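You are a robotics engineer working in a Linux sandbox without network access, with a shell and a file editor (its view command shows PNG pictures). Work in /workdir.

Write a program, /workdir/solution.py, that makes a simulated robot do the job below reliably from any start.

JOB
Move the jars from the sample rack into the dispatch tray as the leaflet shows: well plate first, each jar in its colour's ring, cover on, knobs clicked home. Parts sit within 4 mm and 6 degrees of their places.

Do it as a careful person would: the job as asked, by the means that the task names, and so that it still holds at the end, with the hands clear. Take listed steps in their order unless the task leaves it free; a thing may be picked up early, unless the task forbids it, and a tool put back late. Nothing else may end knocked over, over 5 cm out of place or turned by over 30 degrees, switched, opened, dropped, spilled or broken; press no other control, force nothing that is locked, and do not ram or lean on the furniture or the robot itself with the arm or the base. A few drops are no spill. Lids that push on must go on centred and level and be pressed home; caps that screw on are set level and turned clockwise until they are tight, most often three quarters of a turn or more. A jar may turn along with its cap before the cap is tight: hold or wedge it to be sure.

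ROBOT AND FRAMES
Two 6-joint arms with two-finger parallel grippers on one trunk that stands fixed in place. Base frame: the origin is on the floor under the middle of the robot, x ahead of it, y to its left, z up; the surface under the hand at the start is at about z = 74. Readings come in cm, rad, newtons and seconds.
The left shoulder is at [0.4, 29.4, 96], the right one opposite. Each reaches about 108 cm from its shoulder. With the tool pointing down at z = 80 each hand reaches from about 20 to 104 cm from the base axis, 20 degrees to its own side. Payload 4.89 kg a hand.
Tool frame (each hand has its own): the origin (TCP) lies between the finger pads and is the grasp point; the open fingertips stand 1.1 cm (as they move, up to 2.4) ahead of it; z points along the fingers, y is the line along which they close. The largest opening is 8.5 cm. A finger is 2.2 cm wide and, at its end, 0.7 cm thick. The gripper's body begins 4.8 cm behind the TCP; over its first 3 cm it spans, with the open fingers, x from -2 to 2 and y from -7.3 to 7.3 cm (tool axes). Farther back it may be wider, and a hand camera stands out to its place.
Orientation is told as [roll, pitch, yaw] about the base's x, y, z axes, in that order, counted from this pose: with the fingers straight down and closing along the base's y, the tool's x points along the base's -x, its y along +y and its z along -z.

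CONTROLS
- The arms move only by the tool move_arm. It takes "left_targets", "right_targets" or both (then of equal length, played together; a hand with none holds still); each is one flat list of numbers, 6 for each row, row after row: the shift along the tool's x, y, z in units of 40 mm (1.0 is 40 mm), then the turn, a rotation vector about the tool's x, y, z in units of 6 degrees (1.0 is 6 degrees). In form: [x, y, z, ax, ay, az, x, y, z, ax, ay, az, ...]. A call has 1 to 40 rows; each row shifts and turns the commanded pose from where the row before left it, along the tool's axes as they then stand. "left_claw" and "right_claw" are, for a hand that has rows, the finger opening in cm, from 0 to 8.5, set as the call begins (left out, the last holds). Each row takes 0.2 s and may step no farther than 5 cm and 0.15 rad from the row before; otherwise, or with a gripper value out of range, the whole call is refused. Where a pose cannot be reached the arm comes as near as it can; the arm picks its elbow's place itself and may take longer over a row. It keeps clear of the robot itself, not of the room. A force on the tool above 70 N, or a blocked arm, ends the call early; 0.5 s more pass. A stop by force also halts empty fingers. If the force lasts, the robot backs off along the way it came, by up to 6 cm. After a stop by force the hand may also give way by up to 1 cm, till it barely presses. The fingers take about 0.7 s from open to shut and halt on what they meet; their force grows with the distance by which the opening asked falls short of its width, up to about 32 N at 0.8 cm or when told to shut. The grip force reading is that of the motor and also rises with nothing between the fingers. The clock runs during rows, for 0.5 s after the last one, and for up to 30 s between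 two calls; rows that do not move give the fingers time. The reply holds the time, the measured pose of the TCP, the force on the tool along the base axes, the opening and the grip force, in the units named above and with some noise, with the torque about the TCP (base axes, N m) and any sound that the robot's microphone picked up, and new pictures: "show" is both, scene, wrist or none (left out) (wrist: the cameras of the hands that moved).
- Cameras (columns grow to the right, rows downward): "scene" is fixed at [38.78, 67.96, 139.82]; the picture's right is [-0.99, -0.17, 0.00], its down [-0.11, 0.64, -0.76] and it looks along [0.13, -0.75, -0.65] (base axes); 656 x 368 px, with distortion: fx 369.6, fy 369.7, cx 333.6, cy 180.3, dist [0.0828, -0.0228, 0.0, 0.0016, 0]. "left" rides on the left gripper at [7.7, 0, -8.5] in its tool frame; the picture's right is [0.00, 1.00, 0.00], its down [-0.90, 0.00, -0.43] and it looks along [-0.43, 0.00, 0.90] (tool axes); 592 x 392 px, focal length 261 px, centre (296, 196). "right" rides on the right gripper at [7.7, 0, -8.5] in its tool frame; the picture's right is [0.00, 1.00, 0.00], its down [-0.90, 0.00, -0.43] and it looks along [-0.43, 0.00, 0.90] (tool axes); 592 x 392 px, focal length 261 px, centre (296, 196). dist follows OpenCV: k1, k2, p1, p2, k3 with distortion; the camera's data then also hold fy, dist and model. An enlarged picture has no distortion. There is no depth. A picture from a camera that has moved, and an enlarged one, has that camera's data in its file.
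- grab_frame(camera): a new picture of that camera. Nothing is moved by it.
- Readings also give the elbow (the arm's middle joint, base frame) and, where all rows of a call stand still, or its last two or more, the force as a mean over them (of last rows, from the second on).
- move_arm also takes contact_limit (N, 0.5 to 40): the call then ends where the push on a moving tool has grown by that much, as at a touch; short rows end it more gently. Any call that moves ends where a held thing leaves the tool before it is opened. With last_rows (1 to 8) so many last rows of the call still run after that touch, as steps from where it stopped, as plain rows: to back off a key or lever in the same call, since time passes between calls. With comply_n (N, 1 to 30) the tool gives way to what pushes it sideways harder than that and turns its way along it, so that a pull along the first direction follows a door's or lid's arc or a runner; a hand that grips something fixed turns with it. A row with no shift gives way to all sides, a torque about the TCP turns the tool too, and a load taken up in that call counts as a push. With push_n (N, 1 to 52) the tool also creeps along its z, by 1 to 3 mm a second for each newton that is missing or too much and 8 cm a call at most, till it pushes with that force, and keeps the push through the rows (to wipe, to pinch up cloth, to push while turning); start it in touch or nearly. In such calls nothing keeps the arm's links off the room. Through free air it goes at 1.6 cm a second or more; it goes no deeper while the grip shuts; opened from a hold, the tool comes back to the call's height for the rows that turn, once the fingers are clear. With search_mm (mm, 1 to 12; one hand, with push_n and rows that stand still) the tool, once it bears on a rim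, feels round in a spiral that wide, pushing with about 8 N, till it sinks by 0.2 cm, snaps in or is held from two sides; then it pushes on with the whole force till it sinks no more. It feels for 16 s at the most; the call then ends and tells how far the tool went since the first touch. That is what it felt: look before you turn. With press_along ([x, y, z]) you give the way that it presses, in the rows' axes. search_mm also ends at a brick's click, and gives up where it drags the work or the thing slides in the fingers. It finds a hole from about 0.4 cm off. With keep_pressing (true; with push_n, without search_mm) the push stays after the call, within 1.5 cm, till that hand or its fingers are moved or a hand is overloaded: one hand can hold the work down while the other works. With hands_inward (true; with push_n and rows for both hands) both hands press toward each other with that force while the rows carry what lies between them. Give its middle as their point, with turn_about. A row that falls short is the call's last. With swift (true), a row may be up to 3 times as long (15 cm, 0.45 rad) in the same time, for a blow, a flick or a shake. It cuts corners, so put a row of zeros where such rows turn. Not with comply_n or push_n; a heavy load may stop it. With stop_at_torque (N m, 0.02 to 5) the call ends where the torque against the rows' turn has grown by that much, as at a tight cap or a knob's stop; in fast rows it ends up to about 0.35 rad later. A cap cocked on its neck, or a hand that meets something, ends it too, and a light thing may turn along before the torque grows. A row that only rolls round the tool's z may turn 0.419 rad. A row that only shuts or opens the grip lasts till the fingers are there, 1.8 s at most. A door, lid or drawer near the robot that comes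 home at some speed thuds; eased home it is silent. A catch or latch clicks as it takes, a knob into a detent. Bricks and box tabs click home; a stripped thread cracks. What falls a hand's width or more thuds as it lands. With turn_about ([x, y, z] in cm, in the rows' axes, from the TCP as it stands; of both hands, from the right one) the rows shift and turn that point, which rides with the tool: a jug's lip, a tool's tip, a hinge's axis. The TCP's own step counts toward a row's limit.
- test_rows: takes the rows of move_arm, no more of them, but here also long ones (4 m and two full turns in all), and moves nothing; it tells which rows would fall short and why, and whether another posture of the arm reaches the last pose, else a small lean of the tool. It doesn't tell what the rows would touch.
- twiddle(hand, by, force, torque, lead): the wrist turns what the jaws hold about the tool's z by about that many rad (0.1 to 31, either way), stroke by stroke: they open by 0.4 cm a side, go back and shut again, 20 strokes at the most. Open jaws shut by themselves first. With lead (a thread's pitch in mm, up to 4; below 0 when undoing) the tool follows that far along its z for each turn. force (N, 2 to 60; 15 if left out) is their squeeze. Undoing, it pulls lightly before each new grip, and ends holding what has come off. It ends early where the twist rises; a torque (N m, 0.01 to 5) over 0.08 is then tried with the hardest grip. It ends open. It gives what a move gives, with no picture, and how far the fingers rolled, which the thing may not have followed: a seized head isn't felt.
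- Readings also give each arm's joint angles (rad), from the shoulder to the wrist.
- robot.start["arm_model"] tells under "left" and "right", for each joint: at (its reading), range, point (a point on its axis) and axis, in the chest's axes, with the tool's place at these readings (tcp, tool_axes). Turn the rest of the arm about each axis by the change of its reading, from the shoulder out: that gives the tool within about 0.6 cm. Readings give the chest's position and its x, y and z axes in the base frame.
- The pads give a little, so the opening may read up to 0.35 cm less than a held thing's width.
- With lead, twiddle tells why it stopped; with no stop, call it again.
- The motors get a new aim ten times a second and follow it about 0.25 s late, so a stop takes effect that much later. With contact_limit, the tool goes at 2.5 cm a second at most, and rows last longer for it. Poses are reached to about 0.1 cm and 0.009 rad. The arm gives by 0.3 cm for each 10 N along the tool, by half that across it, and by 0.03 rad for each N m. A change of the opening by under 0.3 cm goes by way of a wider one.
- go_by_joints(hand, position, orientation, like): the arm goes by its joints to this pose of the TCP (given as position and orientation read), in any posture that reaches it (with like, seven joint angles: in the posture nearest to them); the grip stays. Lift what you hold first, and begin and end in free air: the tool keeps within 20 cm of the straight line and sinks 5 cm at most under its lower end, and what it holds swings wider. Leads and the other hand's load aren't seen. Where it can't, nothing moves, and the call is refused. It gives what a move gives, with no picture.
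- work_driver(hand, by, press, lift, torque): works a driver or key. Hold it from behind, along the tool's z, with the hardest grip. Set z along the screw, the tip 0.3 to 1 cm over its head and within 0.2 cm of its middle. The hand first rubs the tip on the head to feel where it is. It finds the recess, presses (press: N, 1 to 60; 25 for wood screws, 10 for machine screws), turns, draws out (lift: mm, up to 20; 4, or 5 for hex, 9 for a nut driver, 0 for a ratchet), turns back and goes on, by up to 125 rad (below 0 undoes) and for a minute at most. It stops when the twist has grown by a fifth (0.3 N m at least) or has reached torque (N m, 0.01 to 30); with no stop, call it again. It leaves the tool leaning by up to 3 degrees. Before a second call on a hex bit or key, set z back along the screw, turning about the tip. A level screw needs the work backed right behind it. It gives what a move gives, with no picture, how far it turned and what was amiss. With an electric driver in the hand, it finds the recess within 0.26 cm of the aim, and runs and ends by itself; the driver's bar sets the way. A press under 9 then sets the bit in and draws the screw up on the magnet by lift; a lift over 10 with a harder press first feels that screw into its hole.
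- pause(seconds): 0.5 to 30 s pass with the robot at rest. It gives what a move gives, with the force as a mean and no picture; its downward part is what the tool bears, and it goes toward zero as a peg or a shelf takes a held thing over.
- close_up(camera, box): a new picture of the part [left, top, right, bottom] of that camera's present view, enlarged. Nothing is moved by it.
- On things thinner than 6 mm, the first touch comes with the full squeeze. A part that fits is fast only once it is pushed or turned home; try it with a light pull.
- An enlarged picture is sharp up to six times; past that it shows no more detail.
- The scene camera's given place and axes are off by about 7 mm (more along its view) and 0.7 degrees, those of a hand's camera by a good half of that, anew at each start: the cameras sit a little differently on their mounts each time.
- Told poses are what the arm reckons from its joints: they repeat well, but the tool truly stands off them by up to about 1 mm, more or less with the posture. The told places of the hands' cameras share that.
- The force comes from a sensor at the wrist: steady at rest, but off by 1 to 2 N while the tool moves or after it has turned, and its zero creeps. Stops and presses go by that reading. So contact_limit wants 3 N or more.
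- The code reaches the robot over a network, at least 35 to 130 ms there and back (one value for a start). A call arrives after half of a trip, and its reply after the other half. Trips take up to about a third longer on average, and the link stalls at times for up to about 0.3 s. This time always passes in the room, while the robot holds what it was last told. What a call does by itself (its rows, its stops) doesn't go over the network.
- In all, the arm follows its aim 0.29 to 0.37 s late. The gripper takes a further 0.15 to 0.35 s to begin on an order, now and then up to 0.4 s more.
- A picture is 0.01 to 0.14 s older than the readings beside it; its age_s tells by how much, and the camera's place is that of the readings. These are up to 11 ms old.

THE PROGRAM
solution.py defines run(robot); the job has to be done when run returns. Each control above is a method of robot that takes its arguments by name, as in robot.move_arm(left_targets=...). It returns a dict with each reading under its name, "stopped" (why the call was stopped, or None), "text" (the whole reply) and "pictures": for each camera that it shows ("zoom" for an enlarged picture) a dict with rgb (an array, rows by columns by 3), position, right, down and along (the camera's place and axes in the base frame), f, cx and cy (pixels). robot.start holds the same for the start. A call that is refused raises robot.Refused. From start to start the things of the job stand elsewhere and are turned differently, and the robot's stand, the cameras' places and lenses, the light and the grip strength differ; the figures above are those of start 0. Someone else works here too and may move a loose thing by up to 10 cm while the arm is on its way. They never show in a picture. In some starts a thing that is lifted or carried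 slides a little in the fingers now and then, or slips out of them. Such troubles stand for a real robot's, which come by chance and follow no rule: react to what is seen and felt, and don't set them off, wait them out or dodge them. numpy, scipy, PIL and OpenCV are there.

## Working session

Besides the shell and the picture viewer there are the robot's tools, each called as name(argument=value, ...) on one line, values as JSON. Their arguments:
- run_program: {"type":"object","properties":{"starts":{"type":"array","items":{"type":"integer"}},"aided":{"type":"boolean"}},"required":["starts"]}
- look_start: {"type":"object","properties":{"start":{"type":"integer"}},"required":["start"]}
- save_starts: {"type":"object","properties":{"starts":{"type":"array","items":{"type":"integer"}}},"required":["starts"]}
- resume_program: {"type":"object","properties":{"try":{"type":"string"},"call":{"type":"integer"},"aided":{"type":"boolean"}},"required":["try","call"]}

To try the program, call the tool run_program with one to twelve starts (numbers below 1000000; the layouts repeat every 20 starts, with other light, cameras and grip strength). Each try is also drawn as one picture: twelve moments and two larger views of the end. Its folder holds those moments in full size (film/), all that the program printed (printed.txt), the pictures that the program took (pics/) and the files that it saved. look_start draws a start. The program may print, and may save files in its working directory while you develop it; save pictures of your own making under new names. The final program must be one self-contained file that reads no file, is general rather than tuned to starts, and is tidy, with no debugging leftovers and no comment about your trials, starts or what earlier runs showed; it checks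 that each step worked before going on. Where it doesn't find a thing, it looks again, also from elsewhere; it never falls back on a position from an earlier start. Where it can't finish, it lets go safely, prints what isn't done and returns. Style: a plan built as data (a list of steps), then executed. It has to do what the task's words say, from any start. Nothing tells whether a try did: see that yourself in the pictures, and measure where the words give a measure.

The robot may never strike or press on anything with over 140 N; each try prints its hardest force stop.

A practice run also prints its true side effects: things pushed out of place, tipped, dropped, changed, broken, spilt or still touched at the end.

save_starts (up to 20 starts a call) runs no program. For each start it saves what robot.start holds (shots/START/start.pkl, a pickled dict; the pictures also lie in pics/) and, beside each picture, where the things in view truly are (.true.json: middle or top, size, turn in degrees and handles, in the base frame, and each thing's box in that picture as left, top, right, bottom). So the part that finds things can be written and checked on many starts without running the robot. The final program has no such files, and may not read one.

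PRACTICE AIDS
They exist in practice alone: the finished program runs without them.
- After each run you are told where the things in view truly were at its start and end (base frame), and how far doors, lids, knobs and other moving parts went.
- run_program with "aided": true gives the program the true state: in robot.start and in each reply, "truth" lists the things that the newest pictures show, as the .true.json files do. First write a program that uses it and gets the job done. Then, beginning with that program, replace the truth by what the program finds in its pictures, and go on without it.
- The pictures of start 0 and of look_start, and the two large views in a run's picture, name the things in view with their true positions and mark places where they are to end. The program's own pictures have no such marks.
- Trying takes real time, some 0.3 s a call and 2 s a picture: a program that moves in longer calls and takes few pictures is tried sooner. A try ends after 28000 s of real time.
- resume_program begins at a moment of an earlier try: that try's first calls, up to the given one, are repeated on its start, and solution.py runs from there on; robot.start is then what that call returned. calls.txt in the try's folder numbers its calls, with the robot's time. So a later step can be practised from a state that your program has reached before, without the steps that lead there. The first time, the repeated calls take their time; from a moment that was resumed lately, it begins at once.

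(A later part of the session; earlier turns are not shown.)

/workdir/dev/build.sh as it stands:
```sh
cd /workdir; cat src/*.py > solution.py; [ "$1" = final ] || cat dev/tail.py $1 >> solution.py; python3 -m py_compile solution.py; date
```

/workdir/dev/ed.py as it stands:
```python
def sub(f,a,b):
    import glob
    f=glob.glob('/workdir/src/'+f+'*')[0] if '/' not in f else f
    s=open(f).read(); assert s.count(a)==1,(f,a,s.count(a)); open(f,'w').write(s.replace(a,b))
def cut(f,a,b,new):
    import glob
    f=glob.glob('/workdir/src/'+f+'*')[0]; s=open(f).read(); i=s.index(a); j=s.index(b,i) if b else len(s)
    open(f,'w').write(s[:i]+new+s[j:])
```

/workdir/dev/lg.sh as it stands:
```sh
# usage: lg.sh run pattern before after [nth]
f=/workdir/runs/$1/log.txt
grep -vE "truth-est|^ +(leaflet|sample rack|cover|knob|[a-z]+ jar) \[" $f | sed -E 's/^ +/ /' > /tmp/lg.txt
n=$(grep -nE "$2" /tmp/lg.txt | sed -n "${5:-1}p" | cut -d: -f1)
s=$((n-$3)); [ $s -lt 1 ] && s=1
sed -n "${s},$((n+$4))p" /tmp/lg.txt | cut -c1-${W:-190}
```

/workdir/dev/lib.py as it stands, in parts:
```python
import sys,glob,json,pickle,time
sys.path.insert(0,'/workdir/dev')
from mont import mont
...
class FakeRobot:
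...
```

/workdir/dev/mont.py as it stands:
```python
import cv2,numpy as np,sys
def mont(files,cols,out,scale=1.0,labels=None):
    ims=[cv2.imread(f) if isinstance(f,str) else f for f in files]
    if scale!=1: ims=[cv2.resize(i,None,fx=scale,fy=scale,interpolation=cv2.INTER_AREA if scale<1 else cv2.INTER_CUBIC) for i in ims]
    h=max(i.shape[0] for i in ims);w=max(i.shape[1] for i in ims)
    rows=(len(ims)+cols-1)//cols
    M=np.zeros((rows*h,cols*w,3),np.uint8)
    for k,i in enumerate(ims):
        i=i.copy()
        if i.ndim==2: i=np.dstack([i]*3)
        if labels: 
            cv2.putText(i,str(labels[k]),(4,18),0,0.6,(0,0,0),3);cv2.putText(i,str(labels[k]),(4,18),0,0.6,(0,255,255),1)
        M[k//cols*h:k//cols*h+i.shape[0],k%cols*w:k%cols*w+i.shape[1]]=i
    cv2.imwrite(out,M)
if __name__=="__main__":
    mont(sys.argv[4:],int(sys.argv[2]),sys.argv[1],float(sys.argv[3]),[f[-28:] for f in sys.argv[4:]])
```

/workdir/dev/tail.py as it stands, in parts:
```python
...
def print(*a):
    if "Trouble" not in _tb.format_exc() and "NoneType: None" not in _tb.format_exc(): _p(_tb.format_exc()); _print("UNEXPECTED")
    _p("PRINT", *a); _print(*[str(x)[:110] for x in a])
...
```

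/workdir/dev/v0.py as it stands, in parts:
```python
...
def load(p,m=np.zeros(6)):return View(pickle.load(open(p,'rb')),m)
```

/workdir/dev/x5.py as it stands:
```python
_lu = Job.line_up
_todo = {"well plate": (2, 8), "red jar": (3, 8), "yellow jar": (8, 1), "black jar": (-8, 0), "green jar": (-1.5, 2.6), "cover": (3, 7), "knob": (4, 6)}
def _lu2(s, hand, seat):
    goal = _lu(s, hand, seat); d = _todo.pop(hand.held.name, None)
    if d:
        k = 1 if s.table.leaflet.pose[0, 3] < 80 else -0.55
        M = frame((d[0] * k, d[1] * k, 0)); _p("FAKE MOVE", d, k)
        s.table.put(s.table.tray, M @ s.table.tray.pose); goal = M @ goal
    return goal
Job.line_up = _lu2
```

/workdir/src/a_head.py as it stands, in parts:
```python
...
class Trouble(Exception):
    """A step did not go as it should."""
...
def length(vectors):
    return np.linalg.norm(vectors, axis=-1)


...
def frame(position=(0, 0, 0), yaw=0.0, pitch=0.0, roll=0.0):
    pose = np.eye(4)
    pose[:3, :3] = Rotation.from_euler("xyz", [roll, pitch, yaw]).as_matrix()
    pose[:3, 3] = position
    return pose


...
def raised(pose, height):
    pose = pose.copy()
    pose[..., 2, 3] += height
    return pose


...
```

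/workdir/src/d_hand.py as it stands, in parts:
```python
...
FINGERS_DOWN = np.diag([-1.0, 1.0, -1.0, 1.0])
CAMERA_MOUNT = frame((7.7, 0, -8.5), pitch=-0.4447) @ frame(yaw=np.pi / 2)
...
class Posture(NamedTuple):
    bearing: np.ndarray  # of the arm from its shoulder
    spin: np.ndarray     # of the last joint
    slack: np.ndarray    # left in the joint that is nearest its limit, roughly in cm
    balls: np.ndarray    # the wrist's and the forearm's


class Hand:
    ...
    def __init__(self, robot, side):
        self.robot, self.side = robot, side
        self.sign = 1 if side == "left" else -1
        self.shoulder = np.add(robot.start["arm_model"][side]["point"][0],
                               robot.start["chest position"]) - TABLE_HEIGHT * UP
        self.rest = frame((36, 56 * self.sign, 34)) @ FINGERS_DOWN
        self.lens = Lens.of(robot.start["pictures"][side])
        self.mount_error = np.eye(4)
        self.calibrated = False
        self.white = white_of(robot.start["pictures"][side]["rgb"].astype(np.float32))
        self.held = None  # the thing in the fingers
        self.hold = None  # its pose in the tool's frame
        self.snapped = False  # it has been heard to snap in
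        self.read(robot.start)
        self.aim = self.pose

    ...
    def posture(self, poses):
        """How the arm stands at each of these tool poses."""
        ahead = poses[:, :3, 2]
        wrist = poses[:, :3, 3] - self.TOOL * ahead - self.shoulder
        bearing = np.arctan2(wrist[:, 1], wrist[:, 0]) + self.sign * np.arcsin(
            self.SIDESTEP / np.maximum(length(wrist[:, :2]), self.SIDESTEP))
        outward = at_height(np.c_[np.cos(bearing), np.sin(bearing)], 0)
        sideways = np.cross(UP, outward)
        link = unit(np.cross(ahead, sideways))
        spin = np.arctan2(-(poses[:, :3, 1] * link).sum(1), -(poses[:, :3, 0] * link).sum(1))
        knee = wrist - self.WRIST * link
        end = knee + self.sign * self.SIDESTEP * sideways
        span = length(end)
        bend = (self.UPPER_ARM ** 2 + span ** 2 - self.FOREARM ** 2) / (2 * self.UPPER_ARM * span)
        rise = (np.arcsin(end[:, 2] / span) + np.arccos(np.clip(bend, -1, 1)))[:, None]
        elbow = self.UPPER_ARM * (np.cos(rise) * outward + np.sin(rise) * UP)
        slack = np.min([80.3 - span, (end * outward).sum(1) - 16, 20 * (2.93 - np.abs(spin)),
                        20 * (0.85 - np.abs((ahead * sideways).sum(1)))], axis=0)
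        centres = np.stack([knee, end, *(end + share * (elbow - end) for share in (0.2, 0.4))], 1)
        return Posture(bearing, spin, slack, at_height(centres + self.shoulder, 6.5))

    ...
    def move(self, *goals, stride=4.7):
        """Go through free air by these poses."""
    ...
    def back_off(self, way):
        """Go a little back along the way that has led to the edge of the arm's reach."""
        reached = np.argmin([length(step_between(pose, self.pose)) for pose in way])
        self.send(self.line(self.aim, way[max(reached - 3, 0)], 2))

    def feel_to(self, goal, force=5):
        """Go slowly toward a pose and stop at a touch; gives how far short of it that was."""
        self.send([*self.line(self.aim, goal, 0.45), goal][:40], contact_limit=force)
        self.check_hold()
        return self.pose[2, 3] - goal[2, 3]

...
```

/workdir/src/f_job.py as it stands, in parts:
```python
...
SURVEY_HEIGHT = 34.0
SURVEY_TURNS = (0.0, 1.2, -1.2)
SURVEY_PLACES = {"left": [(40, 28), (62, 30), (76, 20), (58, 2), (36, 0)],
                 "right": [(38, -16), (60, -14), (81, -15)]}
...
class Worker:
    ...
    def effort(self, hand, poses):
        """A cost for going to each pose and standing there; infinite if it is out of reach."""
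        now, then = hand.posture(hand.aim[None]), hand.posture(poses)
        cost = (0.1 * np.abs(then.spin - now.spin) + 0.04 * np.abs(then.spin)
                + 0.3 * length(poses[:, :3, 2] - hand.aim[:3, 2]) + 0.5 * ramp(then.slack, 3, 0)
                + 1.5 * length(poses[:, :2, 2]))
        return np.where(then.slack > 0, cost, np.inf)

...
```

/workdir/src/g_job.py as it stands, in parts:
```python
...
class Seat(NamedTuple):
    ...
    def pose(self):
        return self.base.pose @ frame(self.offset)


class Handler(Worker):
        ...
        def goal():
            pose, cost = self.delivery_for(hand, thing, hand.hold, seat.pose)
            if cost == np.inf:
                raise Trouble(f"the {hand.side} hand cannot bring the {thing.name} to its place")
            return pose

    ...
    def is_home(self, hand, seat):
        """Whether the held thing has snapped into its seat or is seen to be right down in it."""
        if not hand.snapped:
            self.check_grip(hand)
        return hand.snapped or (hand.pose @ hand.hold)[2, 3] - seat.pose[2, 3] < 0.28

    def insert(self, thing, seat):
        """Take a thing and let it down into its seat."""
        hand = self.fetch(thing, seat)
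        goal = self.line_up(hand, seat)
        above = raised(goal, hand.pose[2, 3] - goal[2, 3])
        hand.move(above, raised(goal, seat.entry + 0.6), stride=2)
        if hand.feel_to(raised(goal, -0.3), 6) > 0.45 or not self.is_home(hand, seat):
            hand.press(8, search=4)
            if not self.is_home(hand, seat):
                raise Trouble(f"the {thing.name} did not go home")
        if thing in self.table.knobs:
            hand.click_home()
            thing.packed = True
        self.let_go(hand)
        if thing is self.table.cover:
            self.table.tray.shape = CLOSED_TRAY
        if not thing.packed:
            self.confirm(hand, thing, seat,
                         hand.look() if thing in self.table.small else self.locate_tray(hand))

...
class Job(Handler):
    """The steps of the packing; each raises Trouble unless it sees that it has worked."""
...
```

```bash
cd /workdir && r=028_start63; sed -n '/FAKE MOVE (8, 1)/,$p' runs/$r/log.txt | grep -E "#[0-9]+ t|^ *[>!] (pick|conf|set_d|stand|retr|let_go|check|find|insert)|FAKE|attitude|PRINT|TRUE (yellow|green|dispatch)|bestfit|hold " | sed -E 's/^ +//; s/ in tool.*//; s/ moved.*//' | cut -c1-140 > /tmp/a.txt; wc -l /tmp/a.txt; sed -n '1,18p' /tmp/a.txt; echo ...; grep -n "PRINT" /tmp/a.txt | cut -c1-100
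```

```text
212 /tmp/a.txt
FAKE MOVE (8, 1) 1
#162 t395.7 right 12  [63.86, 16.22, 81.91] [-0.002, 0.011, -1.627] F [-0.4, 0.6, -0.4] w 3.51 36.6  
TRUE yellow powder jar [63.9, 16.3, 79.4] yaw 12.0 tilt 0
#163 t397.8 right 7 {'contact_limit': 6} [63.85, 16.2, 79.63] [-0.002, 0.011, -1.627] F [0.2, -0.4, 0.2] w 3.51 36.9  
TRUE yellow powder jar [63.9, 16.2, 77.1] yaw 12.0 tilt 0
> check_grip (right)
bestfit view#164 Fit([63.90 16.21 0.45 | r-0.0 p-0.1 y16.8] sup 1.00 shown 1.00 doubt 0.188)
hold [-0.019  0.045  5.168] [ 0.01  -0.004 -1.   ] width 3.51
> let_go (right)
#165 t399.4 right 2 {'right_claw': 5.0} [63.86, 16.2, 79.63] [-0.002, 0.011, -1.627] F [0.3, -0.7, 0.9] w 4.96 0.1  
TRUE yellow powder jar [63.9, 16.3, 77.0] yaw 10.0 tilt 0
#166 t401.4 right 7  [63.87, 16.24, 84.65] [-0.002, 0.011, -1.627] F [-0.1, -0.2, -0.3] w 4.96 0.0  
> confirm (right,yellow jar,view#167)
bestfit view#167 Fit([63.89 16.44 0.70 | r-0.0 p0.0 y-93.3] sup 1.00 shown 1.00 doubt 0.023)
#168 t406.5 right 20  [65.32, 8.56, 91.59] [0.005, 0.002, -0.057] F [-2.8, 0.2, 0.9] w 4.96 0.0  
bestfit view#169 Fit([61.29 20.19 0.00 | r-0.0 p0.0 y-94.1] sup 0.24 shown 0.95 doubt 0.047)
> find (right,dispatch tray)
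#170 t409.3 right 8  [61.14, 19.19, 99.53] [0.003, 0.002, -0.057] F [-2.9, -0.3, 0.7] w 4.96 0.0  
...
29:PRINT While trying to set the yellow jar into its ring: the yellow jar is not seen in its place.
99:PRINT While trying to set the green jar into its ring: the green jar is not seen in the fingers.
126:PRINT While trying to set the green jar into its ring: not found: green jar.
140:PRINT While trying to set the green jar into its ring: the right arm fell short of its goal.
154:PRINT While trying to set the green jar into its ring: the right arm fell short of its goal.
168:PRINT While trying to set the green jar into its ring: the right arm fell short of its goal.
182:PRINT While trying to set the green jar into its ring: the right arm fell short of its goal.
196:PRINT While trying to set the green jar into its ring: the right arm fell short of its goal.
210:PRINT While trying to set the green jar into its ring: the right arm fell short of its goal.
212:PRINT Not done: set the green jar into its ring; set the blue jar into its ring; set the purple 
```

View /workdir/runs/028_start63/film.png

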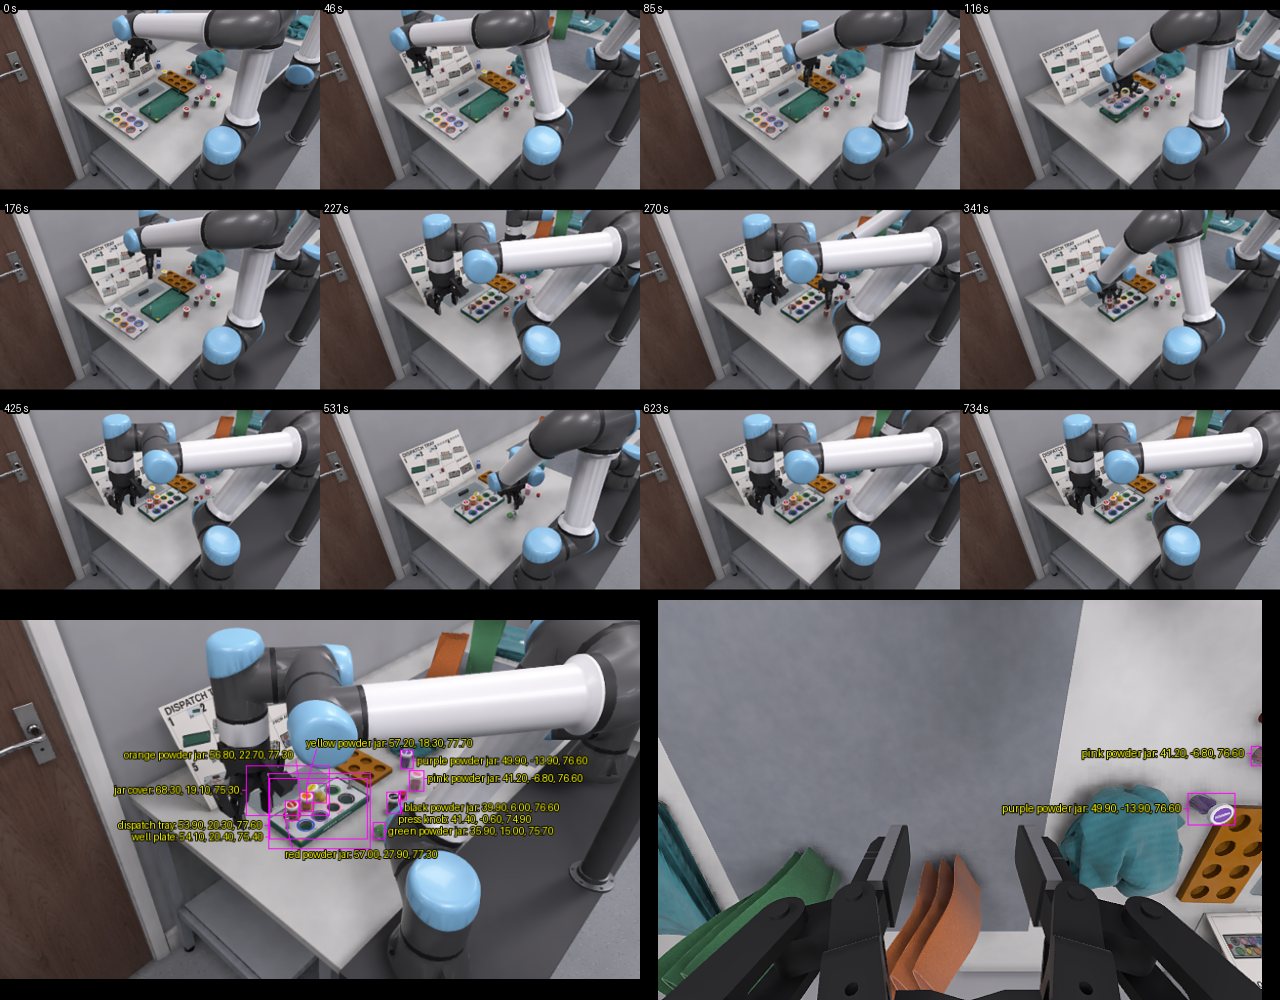

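```bash
cd /workdir && sed -n '84,140p' /tmp/a.txt | cut -c1-170; grep -E "out of reach|keeps? clear|robot itself" runs/028_start63/log.txt | tail -1 | sed -E 's/^ +//' | cut -c1-420;  grep -E "out of reach|keeps? clear|robot itself|\['(left|right) " runs/028_start79/log.txt | sed -E 's/^ +//' | cut -c1-420; grep -lE "\['(left|right) " runs/02[1-4]*/log.txt
```

```text
#219 t503.8 left 9  [54.09, 12.59, 81.78] [0.002, -0.004, -1.801] F [-0.8, -0.5, 0.0] w 3.48 36.6  
TRUE dispatch tray [53.8, 20.2, 77.6] yaw -92.0 tilt 0
TRUE yellow powder jar [56.6, 17.7, 77.3] yaw -81.0 tilt 1
TRUE green powder jar [54.4, 13.8, 80.3] yaw -89.0 tilt 41
#220 t505.5 left 7 {'contact_limit': 6} [54.1, 12.57, 80.42] [0.002, -0.002, -1.803] F [0.6, 0.6, 0.7] w 3.48 36.8 STOP stopped in row 6 (le
TRUE yellow powder jar [56.6, 17.7, 77.3] yaw -81.0 tilt 0
TRUE green powder jar [54.5, 13.7, 79.0] yaw -89.0 tilt 41
#221 t521.2 left 3 {'push_n': 8, 'search_mm': 4} [53.96, 12.85, 79.28] [0.005, 0.005, -1.775] F [0.0, 0.2, 0.9] w 3.48 36.3 STOP stopped in 
TRUE dispatch tray [53.9, 20.3, 77.6] yaw -92.0 tilt 0
TRUE yellow powder jar [57.2, 18.3, 77.7] yaw -77.0 tilt 31
TRUE green powder jar [54.3, 14.5, 78.6] yaw -77.0 tilt 64
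> check_grip (left)
bestfit view#222 Fit([54.68 13.10 0.51 | r6.6 p-4.4 y13.2] sup 0.50 shown 0.83 doubt 0.472)
! check_grip the green jar is not seen in the fingers
! insert the green jar is not seen in the fingers
PRINT While trying to set the green jar into its ring: the green jar is not seen in the fingers.
> set_down (left)
#223 t525.2 left 13  [36.03, 15.33, 81.96] [0.002, -0.007, -1.832] F [0.2, 0.6, -0.9] w 3.48 36.3  
TRUE green powder jar [36.5, 16.9, 81.2] yaw -82.0 tilt 63
#224 t527.7 left 9 {'contact_limit': 4} [36.07, 15.31, 78.66] [0.002, -0.007, -1.832] F [-0.2, -0.9, -0.3] w 3.48 36.2  
TRUE green powder jar [36.5, 16.9, 77.9] yaw -82.0 tilt 63
> let_go (left)
#225 t529.2 left 2 {'left_claw': 5.0} [36.07, 15.31, 78.67] [0.002, -0.007, -1.832] F [-0.1, -0.8, -0.1] w 5.03 0.0  
TRUE green powder jar [35.9, 15.0, 75.7] yaw -25.0 tilt 88
#226 t531.3 left 7  [36.0, 15.37, 83.64] [0.004, -0.007, -1.832] F [0.1, -0.7, -0.3] w 5.03 0.0  
> insert (green jar)
> pick (left,green jar)
#227 t533.9 left 4  [36.06, 15.29, 83.55] [0.002, -0.007, -1.832] F [0.1, -0.3, 0.1] w 5.03 0.2  
> find (left,green jar)
#229 t536.8 left 9  [35.95, 15.01, 100.67] [0.002, 0.002, -1.832] F [0.4, 0.1, -0.6] w 5.03 0.1  
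#231 t542.5 left 23  [40.0, 27.97, 107.99] [-0.002, -0.002, 0.0] F [0.7, 0.1, 5.2] w 5.03 0.0  
#233 t545.6 left 11  [61.94, 30.01, 108.0] [-0.002, -0.002, 0.0] F [0.2, 0.4, 5.2] w 5.03 0.1  
#235 t548.3 left 9  [75.96, 20.04, 107.99] [-0.002, -0.002, 0.0] F [-0.1, 0.1, 5.8] w 5.03 0.1  
#237 t551.5 left 12  [57.99, 1.99, 108.02] [-0.002, -0.004, 0.0] F [0.6, 0.3, 5.7] w 5.03 0.1  
#239 t554.6 left 11  [36.03, -0.06, 107.98] [-0.002, -0.004, 0.0] F [1.0, 0.1, 5.3] w 5.03 0.1  
#241 t559.6 left 21  [35.94, 55.95, 108.03] [-0.002, -0.002, 0.0] F [0.4, -0.2, 5.5] w 5.03 0.1  
#242 t563.7 right 16  [38.04, -15.96, 108.12] [-0.002, -0.001, -0.004] F [-3.7, 0.1, 1.6] w 4.96 0.1  
#244 t566.8 right 11  [60.04, -14.01, 108.13] [-0.002, -0.001, -0.004] F [-3.6, 0.0, 1.8] w 4.96 0.0  
#246 t569.7 right 10  [81.04, -15.0, 108.13] [-0.002, -0.001, -0.004] F [-3.4, 0.4, 1.1] w 4.96 0.0  
! find not found: green jar
! pick not found: green jar
! insert not found: green jar
PRINT While trying to set the green jar into its ring: not found: green jar.
> insert (green jar)
> retrieve (green jar)
> find_fallen (green jar)
#248 t590.0 right 21  [36.44, 15.48, 99.6] [-0.002, -0.002, 0.518] F [-4.1, -0.3, 1.5] w 4.96 0.0  
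#250 t594.9 right 20  [49.29, 18.51, 99.61] [0.0, -0.004, -1.047] F [-1.5, -0.1, 0.5] w 4.96 0.1  
#252 t601.0 right 26  [49.35, 12.14, 99.6] [-0.002, -0.002, 1.045] F [-5.1, 0.2, 1.9] w 4.96 0.1  
#254 t603.9 right 9  [38.47, 18.73, 88.84] [-0.002, -0.002, 1.045] F [-5.8, -0.6, 2.1] w 4.96 0.0  
#256 t608.7 right 20  [45.75, 21.31, 88.88] [0.001, -0.002, -0.522] F [-2.5, -0.4, 0.7] w 4.96 0.0  
#258 t610.8 right 9  [32.98, 20.98, 91.27] [0.002, -0.267, -0.527] F [-1.7, 0.2, 1.3] w 4.96 0.1  ['right hand out of reach, approached as f
#259 t612.7 right 6  [44.47, 21.27, 89.03] [-0.003, -0.028, -0.527] F [-2.5, -0.6, 1.3] w 4.96 0.2  
! find_fallen the right arm fell short of its goal
! retrieve the right arm fell short of its goal
! insert the right arm fell short of its goal
PRINT While trying to set the green jar into its ring: the right arm fell short of its goal.
#318 t725.6 right 9  [32.92, 21.03, 91.12] [0.003, -0.253, -0.534] F [-1.9, 0.3, 0.5] w 4.96 0.1  ['right hand out of reach, approached as far as the arm can: row 6 (row 6: the arm would meet the other arm; short by 3.1 cm and 0.07 rad)']
```

```bash
cd /workdir && r=028_start79; sed -n '/FAKE MOVE (-8, 0)/,$p' runs/$r/log.txt | grep -E "#[0-9]+ t|FAKE|PRINT|TRUE (black|yellow|green|dispatch|press)|^ *> (set_down|insert)" | sed -E 's/^ +//; s/ in tool.*//; s/ moved.*//' | cut -c1-220 > /tmp/a.txt; sed -n '1,26p' /tmp/a.txt; echo; grep -A16 "FAKE MOVE (4" /tmp/a.txt
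```

```text
FAKE MOVE (-8, 0) -0.55
#299 t648.1 left 10  [59.66, 12.45, 83.09] [0.004, -0.012, -0.89] F [-1.1, -0.7, 28.7] w 3.52 26.0  
TRUE green powder jar [60.6, 12.3, 77.3] yaw -62.0 tilt 1
TRUE black powder jar [59.6, 12.4, 82.4] yaw -18.0 tilt 1
#300 t649.5 left 3  [59.29, 12.73, 86.37] [-0.009, 0.005, -0.897] F [1.2, -0.8, -1.0] w 3.47 25.8  
TRUE green powder jar [60.6, 12.3, 77.3] yaw -62.0 tilt 0
TRUE black powder jar [59.2, 12.7, 85.7] yaw -18.0 tilt 1
PRINT While trying to set the black jar into its ring: the left arm fell short of its goal.
> set_down (left)
#301 t652.5 left 10  [45.75, 15.64, 80.94] [-0.014, 0.009, -0.873] F [1.3, -0.3, -1.0] w 3.47 25.8  
TRUE black powder jar [45.7, 15.6, 80.2] yaw -17.0 tilt 1
#302 t654.2 left 4  [51.19, 14.36, 84.32] [0.004, -0.005, -0.872] F [0.9, -1.0, -0.9] w 3.47 25.7  
TRUE black powder jar [51.2, 14.3, 83.6] yaw -17.0 tilt 0
PRINT While trying to set the black jar into its ring: the left arm fell short of its goal.
> set_down (left)
#303 t656.4 left 6  [45.92, 15.46, 82.13] [0.004, -0.007, -0.864] F [1.1, -0.4, -0.9] w 3.47 26.2  
TRUE black powder jar [45.9, 15.4, 81.4] yaw -17.0 tilt 0
#304 t659.0 left 9 {'contact_limit': 4} [45.96, 15.48, 78.65] [0.004, -0.007, -0.864] F [-0.2, -0.4, -0.4] w 3.47 25.8  
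TRUE black powder jar [45.9, 15.5, 78.0] yaw -17.0 tilt 0
#305 t660.5 left 2 {'left_claw': 5.0} [45.96, 15.48, 78.65] [0.002, -0.007, -0.864] F [-0.3, -0.1, 0.1] w 4.97 0.1  
TRUE black powder jar [46.0, 15.2, 76.6] yaw -22.0 tilt 0
#306 t662.6 left 7  [45.9, 15.51, 83.67] [0.004, -0.007, -0.864] F [-0.1, -0.4, -0.2] w 4.97 0.0  
> insert (black jar)
#307 t665.0 left 4  [46.08, 15.45, 83.48] [0.002, 0.0, -0.871] F [0.0, 0.2, 0.0] w 4.97 0.0  
#310 t667.3 left 4  [45.93, 15.28, 81.81] [0.002, 0.0, -0.871] F [-0.2, 0.0, 0.3] w 4.97 0.0  
#311 t669.7 left 8 {'contact_limit': 5} [45.97, 15.3, 78.99] [0.002, 0.0, -0.871] F [0.6, -0.1, -0.1] w 4.97 0.0  

FAKE MOVE (4, 6) -0.55
#412 t892.9 left 7  [55.89, 28.74, 84.38] [-0.087, 0.012, 1.29] F [2.7, -2.4, -2.3] w 2.16 27.2  
TRUE press knob [56.0, 28.7, 82.6] yaw -172.0 tilt 2
#413 t894.5 left 5 {'contact_limit': 6} [55.99, 28.72, 83.01] [-0.087, 0.012, 1.29] F [0.3, 0.1, 0.9] w 2.16 26.4 STOP stopped in row 5 (left hand): the force on the tool changed by as much as was asked 
TRUE press knob [56.1, 28.7, 81.2] yaw -172.0 tilt 2
#415 t896.1 left 3 {'push_n': 14} [56.01, 28.71, 82.98] [-0.091, 0.009, 1.29] F [-2.8, 0.8, 14.8] w 2.16 27.0  
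#416 t897.1 left 1  [56.01, 28.71, 83.0] [-0.092, 0.009, 1.29] F [0.1, 0.4, 1.3] w 2.12 26.9  
#417 t898.5 left 3 {'push_n': 25} [56.02, 28.7, 82.96] [-0.096, 0.012, 1.29] F [-5.3, 0.4, 25.0] w 2.16 26.7  
TRUE press knob [56.1, 28.7, 81.2] yaw -172.0 tilt 1
#418 t899.4 left 1  [56.0, 28.75, 83.01] [-0.085, 0.016, 1.29] F [0.0, 0.0, -0.2] w 2.16 26.6  
TRUE press knob [56.1, 28.8, 81.2] yaw -172.0 tilt 2
#419 t900.8 left 3 {'push_n': 35} [55.99, 28.76, 82.83] [-0.092, 0.01, 1.29] F [-7.1, 0.8, 30.1] w 2.16 26.4  
TRUE press knob [56.1, 28.8, 81.1] yaw -172.0 tilt 0
#420 t901.7 left 1  [55.99, 28.75, 82.85] [-0.091, 0.01, 1.29] F [0.3, -0.3, 1.3] w 2.16 26.6  
TRUE press knob [56.1, 28.8, 81.2] yaw -172.0 tilt 0
#421 t902.9 left 2 {'contact_limit': 3} [56.01, 28.73, 83.25] [-0.092, 0.01, 1.29] F [-0.3, -0.1, -0.3] w 2.16 26.8  
TRUE press knob [56.1, 28.8, 81.6] yaw -172.0 tilt 0
```

```bash
cd /workdir && cat > /tmp/e9.py <<'EOF'
import sys; sys.path.insert(0,'/workdir/dev')
from ed import *
sub('g_','''        above = raised(goal, hand.pose[2, 3] - goal[2, 3])
        hand.move(above, raised(goal, seat.entry + 0.6), stride=2)
        if hand.feel_to(raised(goal, -0.3), 6) > 0.45 or not self.is_home(hand, seat):
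''','''        hand.move(raised(goal, hand.pose[2, 3] - goal[2, 3]), stride=2)
        short = hand.feel_to(raised(goal, -0.3), 6)
        if short > seat.entry + 1:
            raise Trouble(f"the {thing.name} met something above its place")
        if short > 0.45 or not self.is_home(hand, seat):
''')
sub('d_','''        slack = np.min([80.3 - span, (end * outward).sum(1) - 16, 20 * (2.93 - np.abs(spin)),
                        20 * (0.85 - np.abs((ahead * sideways).sum(1)))], axis=0)
''','''        camera = (poses @ CAMERA_MOUNT)[:, :3, 3] - self.shoulder
        other_shoulder = (0, -2 * self.shoulder[1])
        slack = np.min([80.3 - span, (end * outward).sum(1) - 16, 20 * (2.93 - np.abs(spin)),
                        20 * (0.85 - np.abs((ahead * sideways).sum(1))),
                        *(length(part[:, :2] - other_shoulder) - 30
                          for part in (wrist, knee, camera))], axis=0)
''')
sub('d_','''    slack: np.ndarray    # left in the joint that is nearest its limit, roughly in cm''','''    slack: np.ndarray    # left before a joint's limit or the other arm, roughly in cm''')
sub('d_','''        self.snapped = False  # it has been heard to snap in
''','''        self.snapped = False  # it has been heard to snap in
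        self.dead_ends = []  # poses that the arm has failed to reach
''')
sub('d_','''        reached = np.argmin(''','''        self.dead_ends.append(way[-1])
        reached = np.argmin(''')
sub('f_','''        return np.where(then.slack > 0, cost, np.inf)''','''        for end in hand.dead_ends:
            near = length(poses[:, :2, 3] - end[:2, 3]) < 10
            cost += 3 * near * (poses[:, :3, 0] @ end[:3, 0] > 0.8)
        return np.where(then.slack > 0, cost, np.inf)''')
EOF
python3 /tmp/e9.py; bash dev/build.sh dev/x5.py; cd dev; python3 - <<'EOF'
from lib import *
# slack at the start poses and survey places over all saved starts
worst=[]
for s in range(60):
    st=pickle.load(open('/workdir/shots/%d/start.pkl'%s,'rb')); job=Job(FakeRobot(st)); row=[]
    for h in job.hands:
        P=np.array([h.aim,h.rest]+[frame((*p,SURVEY_HEIGHT),t)@FINGERS_DOWN for p in SURVEY_PLACES[h.side] for t in SURVEY_TURNS])
        row.append(h.posture(P).slack.min())
    worst.append(row+list(job.left.shoulder)+list(job.right.shoulder))
print(np.min(worst,0),np.max(worst,0))
EOF
```

```text
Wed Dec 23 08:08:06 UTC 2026
[  4.292   2.713   5.98   41.97   21.97    5.98  -42.03   21.97 ] [  4.337   2.759   6.02   42.03   22.02    6.02  -41.97   22.02 ]
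```

run_program(starts=[63,64], aided=true)

```text
start 63: the program ran to its end; ended at 350 s after 151 calls; force stops 0; side effects: none; picture: runs/029_start63/film.png
truly, at the start (base frame, cm): dispatch tray middle [52.5, 18.0, 77.6], turned -90.0 degrees; well plate middle [59.4, 41.4, 74.7], turned 3.0 degrees; red powder jar middle [38.7, 16.6, 76.6], turned -108.0 degrees; orange powder jar middle [62.4, -16.0, 76.6], turned 169.0 degrees; yellow powder jar middle [70.3, -1.0, 77.0], turned -1.0 degrees; green powder jar middle [33.3, -0.3, 76.6], turned -103.0 degrees; blue powder jar middle [81.9, -7.9, 76.6], turned 127.0 degrees; purple powder jar middle [49.9, -13.9, 76.6], turned -66.0 degrees; pink powder jar middle [41.2, -6.8, 76.6], turned 4.0 degrees; black powder jar middle [39.9, 6.0, 76.6], turned -125.0 degrees; jar cover middle [68.3, 19.1, 75.3], turned -95.0 degrees; press knob middle [35.4, -9.1, 74.9], turned -93.0 degrees; press knob middle [41.4, -0.6, 74.9], turned 46.0 degrees; teal t-shirt middle [56.9, -28.6, 78.6], its own corners (two of the hem, then the upper outer ends) [[66.7, -32.9, 74.2], [63.5, -31.0, 74.1], [66.5, -24.6, 77.1], [66.5, -26.1, 74.4]], the middle of its top edge [51.0, -26.5, 81.9], 12% lying open; sample rack middle [62.0, -3.4, 74.8], turned -2.0 degrees; leaflet middle [86.4, 19.9, 87.3], turned -88.0 degrees
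truly, at the end (base frame, cm): dispatch tray middle [52.2, 17.5, 77.6], turned -89.0 degrees; well plate middle [52.3, 17.6, 75.4], turned -89.0 degrees; red powder jar middle [58.1, 33.5, 76.6], turned -36.0 degrees; orange powder jar middle [62.4, -16.0, 76.6], turned 169.0 degrees; yellow powder jar middle [70.3, -1.0, 77.0], turned -1.0 degrees; green powder jar middle [33.3, -0.3, 76.6], turned -103.0 degrees; blue powder jar middle [81.9, -7.9, 76.6], turned 127.0 degrees; purple powder jar middle [49.9, -13.9, 76.6], turned -66.0 degrees; pink powder jar middle [41.2, -6.8, 76.6], turned 4.0 degrees; black powder jar middle [39.9, 6.0, 76.6], turned -125.0 degrees; jar cover middle [68.3, 19.1, 75.3], turned -95.0 degrees; press knob middle [41.4, -0.6, 74.9], turned 46.0 degrees; leaflet middle [86.4, 19.9, 87.3], turned -88.0 degrees; sample rack middle [62.0, -3.4, 74.8], turned -2.0 degrees
truly, parts that move: door lever turns from 0 (shut) to 40 (open) degrees: -0 at the start, -0 to -0 on the way, -0 at the end
While trying to set the well plate into the tray: the well plate did not go home.
While trying to set the well plate into the tray: the well plate has left the fingers.
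While trying to set the red jar into its ring: the right arm fell short of its goal.
While trying to set the red jar into its ring: the right arm fell short of its goal.
While trying to set the red jar into its ring: the right arm fell short of its goal.
While trying to set the red jar into its ring: the right arm fell short of its goal.
While trying to set the red jar into its ring: the right arm fell short of its goal.
While trying to set the red jar into its ring: the right arm fell short of its goal.
While trying to set the red jar into its ring: the right arm fell short of its goal.
While trying to set the red jar into its ring: the right arm fell short of its goal.
While trying to take the hands away: the right arm fell short of its goal.
While trying to take the hands away: the right arm fell short of its goal.
While trying to take the hands away: the right arm fell short of its goal.
While trying to take the hands away: the right arm fell short of its goal.
While trying to take the hands away: the right arm fell short of its goal.
While trying to take the hands away: the right arm fell short of its goal.
While trying to take the hands away: the right arm fell short of its goal.
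While trying to take the hands away: the right arm fell short of its goal.
Not done: set the red jar into its ring; set the orange jar into its ring; set the yellow jar into its ring; s
cpu 70 s, 44 pictures, 220 MB

start 64: the program ran to its end; ended at 1333 s after 605 calls; force stops 0; side effects: none; picture: runs/029_start64/film.png
truly, at the start (base frame, cm): dispatch tray middle [52.2, 24.4, 77.6], turned -87.0 degrees; well plate middle [56.2, 46.5, 74.7], turned 0.0 degrees; red powder jar middle [29.3, 8.5, 76.6], turned -84.0 degrees; orange powder jar middle [79.4, -0.7, 76.6], turned 83.0 degrees; yellow powder jar middle [69.8, 2.8, 77.0], turned 1.0 degrees; green powder jar middle [39.3, 0.0, 76.6], turned 171.0 degrees; blue powder jar middle [62.9, -10.9, 76.6], turned -91.0 degrees; purple powder jar middle [64.3, 2.8, 77.0], turned -22.0 degrees; pink powder jar middle [71.9, -10.0, 76.6], turned -171.0 degrees; black powder jar middle [41.1, 6.8, 76.6], turned -151.0 degrees; jar cover middle [68.6, 21.5, 75.3], turned -82.0 degrees; press knob middle [39.5, 22.4, 74.9], turned -49.0 degrees; press knob middle [38.7, 15.8, 74.9], turned -108.0 degrees; teal t-shirt middle [56.9, -23.6, 78.6], its own corners (two of the hem, then the upper outer ends) [[66.7, -27.9, 74.2], [63.5, -26.0, 74.1], [66.5, -19.6, 77.1], [66.5, -21.1, 74.4]], the middle of its top edge [51.0, -21.5, 81.9], 12% lying open; sample rack middle [61.5, 0.0, 74.8], turned 0.0 degrees; leaflet middle [86.3, 29.0, 87.3], turned -90.0 degrees
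truly, at the end (base frame, cm): dispatch tray middle [52.2, 24.0, 77.6], turned -87.0 degrees; well plate middle [52.2, 24.0, 75.4], turned -87.0 degrees; red powder jar middle [54.4, 31.9, 77.3], turned 29.0 degrees; orange powder jar middle [54.9, 26.8, 77.3], turned 106.0 degrees; yellow powder jar middle [55.1, 21.5, 77.3], turned -2.0 degrees; green powder jar middle [55.2, 16.3, 77.3], turned 4.0 degrees; blue powder jar middle [49.1, 31.7, 77.3], turned 46.0 degrees; purple powder jar middle [49.4, 26.5, 77.3], turned -44.0 degrees; pink powder jar middle [49.7, 21.4, 77.3], turned -57.0 degrees; black powder jar middle [49.8, 16.0, 77.3], turned 159.0 degrees; jar cover middle [52.3, 24.1, 81.2], turned -87.0 degrees; press knob middle [51.6, 35.9, 81.2], turned 44.0 degrees; press knob middle [52.8, 12.1, 81.2], turned -100.0 degrees
While trying to set the well plate into the tray: the well plate did not go home.
While trying to set the red jar into its ring: the right arm fell short of its goal.
While trying to set the yellow jar into its ring: the yellow jar is not seen in its place.
While trying to set the yellow jar into its ring: the yellow jar could not be approached.
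While trying to set the yellow jar into its ring: the yellow jar could not be approached.
While trying to set the green jar into its ring: the green jar met something above its place.
While trying to set the black jar into its ring: the black jar is not seen in its place.
While trying to put the cover on: the cover did not go home.
While trying to click the first knob home: the knob does not click home.
The tray is packed.
cpu 180 s, 235 pictures, 363 MB
```

```bash
cd /workdir && r=029_start63; sed -n '/FAKE MOVE (3, 8)/,$p' runs/$r/log.txt | grep -E "#[0-9]+ t|FAKE|PRINT|^ *> (set_down|insert|let_go|conf)" | sed -E 's/^ +//; s/ in tool.*//; s/ moved.*//; s/approached as far as the arm can//' | cut -c1-250 | head -18; echo; W=170 bash dev/lg.sh 029_start64 "could not be approached" 12 1
```

```text
FAKE MOVE (3, 8) 1
#113 t297.9 right 8  [57.71, 33.15, 88.42] [-0.009, -0.009, 1.936] F [-2.4, 0.2, -0.3] w 3.51 34.9  
#114 t302.8 right 21 {'contact_limit': 6} [58.01, 33.43, 79.68] [-0.004, 0.0, 1.936] F [0.7, -0.2, 0.2] w 3.51 34.5  
> let_go (right)
#116 t304.4 right 2 {'right_claw': 5.0} [58.0, 33.43, 79.68] [-0.007, 0.009, 1.936] F [0.0, 0.6, 0.6] w 4.96 0.0  
#117 t306.5 right 7  [57.98, 33.46, 84.71] [-0.007, 0.007, 1.936] F [0.4, -0.1, 0.6] w 4.96 0.0  
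> confirm (right,red jar,view#118)
#119 t308.0 right 28  [57.91, 33.3, 86.47] [-0.004, 0.0, 1.936] F [0.4, 0.3, 0.1] w 4.96 0.0  ['right hand out of reach, : row 2 (row 2: joint 3 at its end (1 is at the shoulder); short by 3.4 cm and 0.0 rad)']
#120 t308.9 right 1  [57.95, 33.45, 84.74] [-0.007, 0.009, 1.936] F [0.3, 0.1, -0.4] w 4.96 0.0  
PRINT While trying to set the red jar into its ring: the right arm fell short of its goal.
> insert (red jar)
#121 t310.9 left 2 {'left_claw': 5.0} [36.01, 55.96, 108.02] [0.002, -0.002, -0.002] F [-0.1, 0.7, 2.7] w 5.03 0.1  
#122 t312.4 right 37  [57.85, 33.24, 87.57] [-0.016, 0.005, 1.936] F [0.1, 0.1, 0.6] w 4.96 0.1  ['right hand out of reach, : row 2 (row 2: joint 3 at its end (1 is at the shoulder); short by 2.3 cm and 0.0 rad)']
#123 t313.5 right 2  [58.01, 33.46, 84.74] [-0.007, 0.007, 1.937] F [0.0, 0.5, 0.6] w 4.96 0.0  
PRINT While trying to set the red jar into its ring: the right arm fell short of its goal.
> insert (red jar)
#124 t315.5 right 37  [57.92, 33.36, 86.45] [-0.01, 0.006, 1.937] F [0.3, 0.2, -0.3] w 4.96 0.1  ['right hand out of reach, : row 2 (row 2: joint 3 at its end (1 is at the shoulder); short by 3.4 cm and 0.0 rad)']
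#125 t316.5 right 1  [57.95, 33.38, 84.68] [-0.007, 0.007, 1.937] F [0.4, 0.0, 0.5] w 4.96 0.0  

 > take_stock ((view#223),(yellow jar))
 < take_stock  -> ()
 > find (left,yellow jar)
 > look_at (left,yellow jar,(30))
 #224 t557.6 left 9  [62.27, 22.28, 100.74] [-0.002, 0.002, 0.092] F [1.5, -3.1, -1.2] w 5.0 0.1  
 < look_at  -> view#225
 > take_stock ((view#225),(yellow jar),())
 < take_stock  -> (yellow jar)
 < grasp_for (left,yellow jar) -> ([61.83 22.34 5.12 | r0.0 p0.0 y5.0],0.18)
 #226 t560.6 left 9  [61.87, 22.33, 83.91] [-0.002, 0.002, 0.092] F [1.3, -2.2, -0.2] w 5.0 0.0  
 > take_stock ((view#227),(yellow jar))
 < take_stock  -> ()
 ! approach the yellow jar could not be approached
 ! pick the yellow jar could not be approached
```

```bash
cd /workdir && ls && wc -l src/*.py && cat dev/build.sh && cat src/a_head.py
```

```text
__pycache__
dev
pics
runs
shots
solution.py
src
start0
view
  119 src/a_head.py
  227 src/b_parts.py
  353 src/c_vision.py
  227 src/d_hand.py
  161 src/e_table.py
  271 src/f_job.py
  398 src/g_job.py
   45 src/h_plan.py
 1801 total
cd /workdir; cat src/*.py > solution.py; [ "$1" = final ] || cat dev/tail.py $1 >> solution.py; python3 -m py_compile solution.py; date
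"""Pack the powder jars into the dispatch tray as its leaflet shows.

PLAN, at the end of this file, lists the steps; run() executes them. Lengths are in cm and
angles in rad. Poses are 4 x 4 matrices in the base frame, with z counted from the table top.
"""
import re
from dataclasses import dataclass
from functools import cached_property, lru_cache
from itertools import product
from typing import Callable, NamedTuple

import cv2
import numpy as np
from scipy.ndimage import gaussian_filter1d
from scipy.optimize import least_squares
from scipy.spatial import Delaunay, cKDTree
from scipy.spatial.transform import Rotation


class Trouble(Exception):
    """A step did not go as it should."""


# ---------------------------------------------------------------- geometry

inverse = np.linalg.inv
UP = np.array([0.0, 0.0, 1.0])


def length(vectors):
    return np.linalg.norm(vectors, axis=-1)


def unit(vectors):
    return vectors / np.maximum(length(vectors), 1e-9)[..., None]


def wrapped(angle):
    return (angle + np.pi) % (2 * np.pi) - np.pi


def ramp(value, zero, one):
    return np.clip((value - zero) / (one - zero), 0, 1)


def frame(position=(0, 0, 0), yaw=0.0, pitch=0.0, roll=0.0):
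    pose = np.eye(4)
    pose[:3, :3] = Rotation.from_euler("xyz", [roll, pitch, yaw]).as_matrix()
    pose[:3, 3] = position
    return pose


def motion(step):
    """The pose reached by a shift and a rotation vector (or by each of several)."""
    pose = np.zeros(step.shape[:-1] + (4, 4)) + np.eye(4)
    pose[..., :3, :3] = Rotation.from_rotvec(step[..., 3:6]).as_matrix()
    pose[..., :3, 3] = step[..., :3]
    return pose


def step_between(start, end):
    """Shift and rotation vector from one pose to another, in the axes of the first."""
    change = inverse(start) @ end
    return np.r_[change[:3, 3], Rotation.from_matrix(change[:3, :3]).as_rotvec()]


def close(pose, other, distance, angle):
    step = step_between(pose, other)
    return length(step[:3]) < distance and length(step[3:]) < angle


def raised(pose, height):
    pose = pose.copy()
    pose[..., 2, 3] += height
    return pose


def placed(pose, points):
    """Points given in the frame of a pose (or of each of several), in the outer frame."""
    return np.asarray(points, float) @ np.swapaxes(pose[..., :3, :3], -1, -2) + (
        pose[..., None, :3, 3] if pose.ndim > 2 else pose[:3, 3])


def heading(pose):
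    return np.arctan2(pose[1, 0], pose[0, 0])


def apart(pose, other):
    return length(pose[:2, 3] - other[:2, 3])


def level(pose, height=0.0):
    return frame((*pose[:2, 3], height), heading(pose))


def lean(pose):
    return np.arccos(np.clip(pose[2, 2], -1, 1))


def standing(pose):
    """Whether a part with this pose is upright on the table or in the rack."""
    return lean(pose) < 0.2 and pose[2, 3] < 0.6


def circle(radius, count, centre=(0, 0)):
    angles = np.arange(count) * 2 * np.pi / count
    return np.c_[np.cos(angles), np.sin(angles)] * radius + centre


def lattice(*spans, pitch):
    """Points that fill the box with these (low, high) spans."""
    axes = [np.linspace(low, high, int(np.ceil((high - low) / pitch)) + 1) for low, high in spans]
    return np.stack(np.meshgrid(*axes), -1).reshape(-1, len(spans))


def at_height(points, height):
    return np.concatenate([points, np.full(points.shape[:-1] + (1,), float(height))], -1)
```

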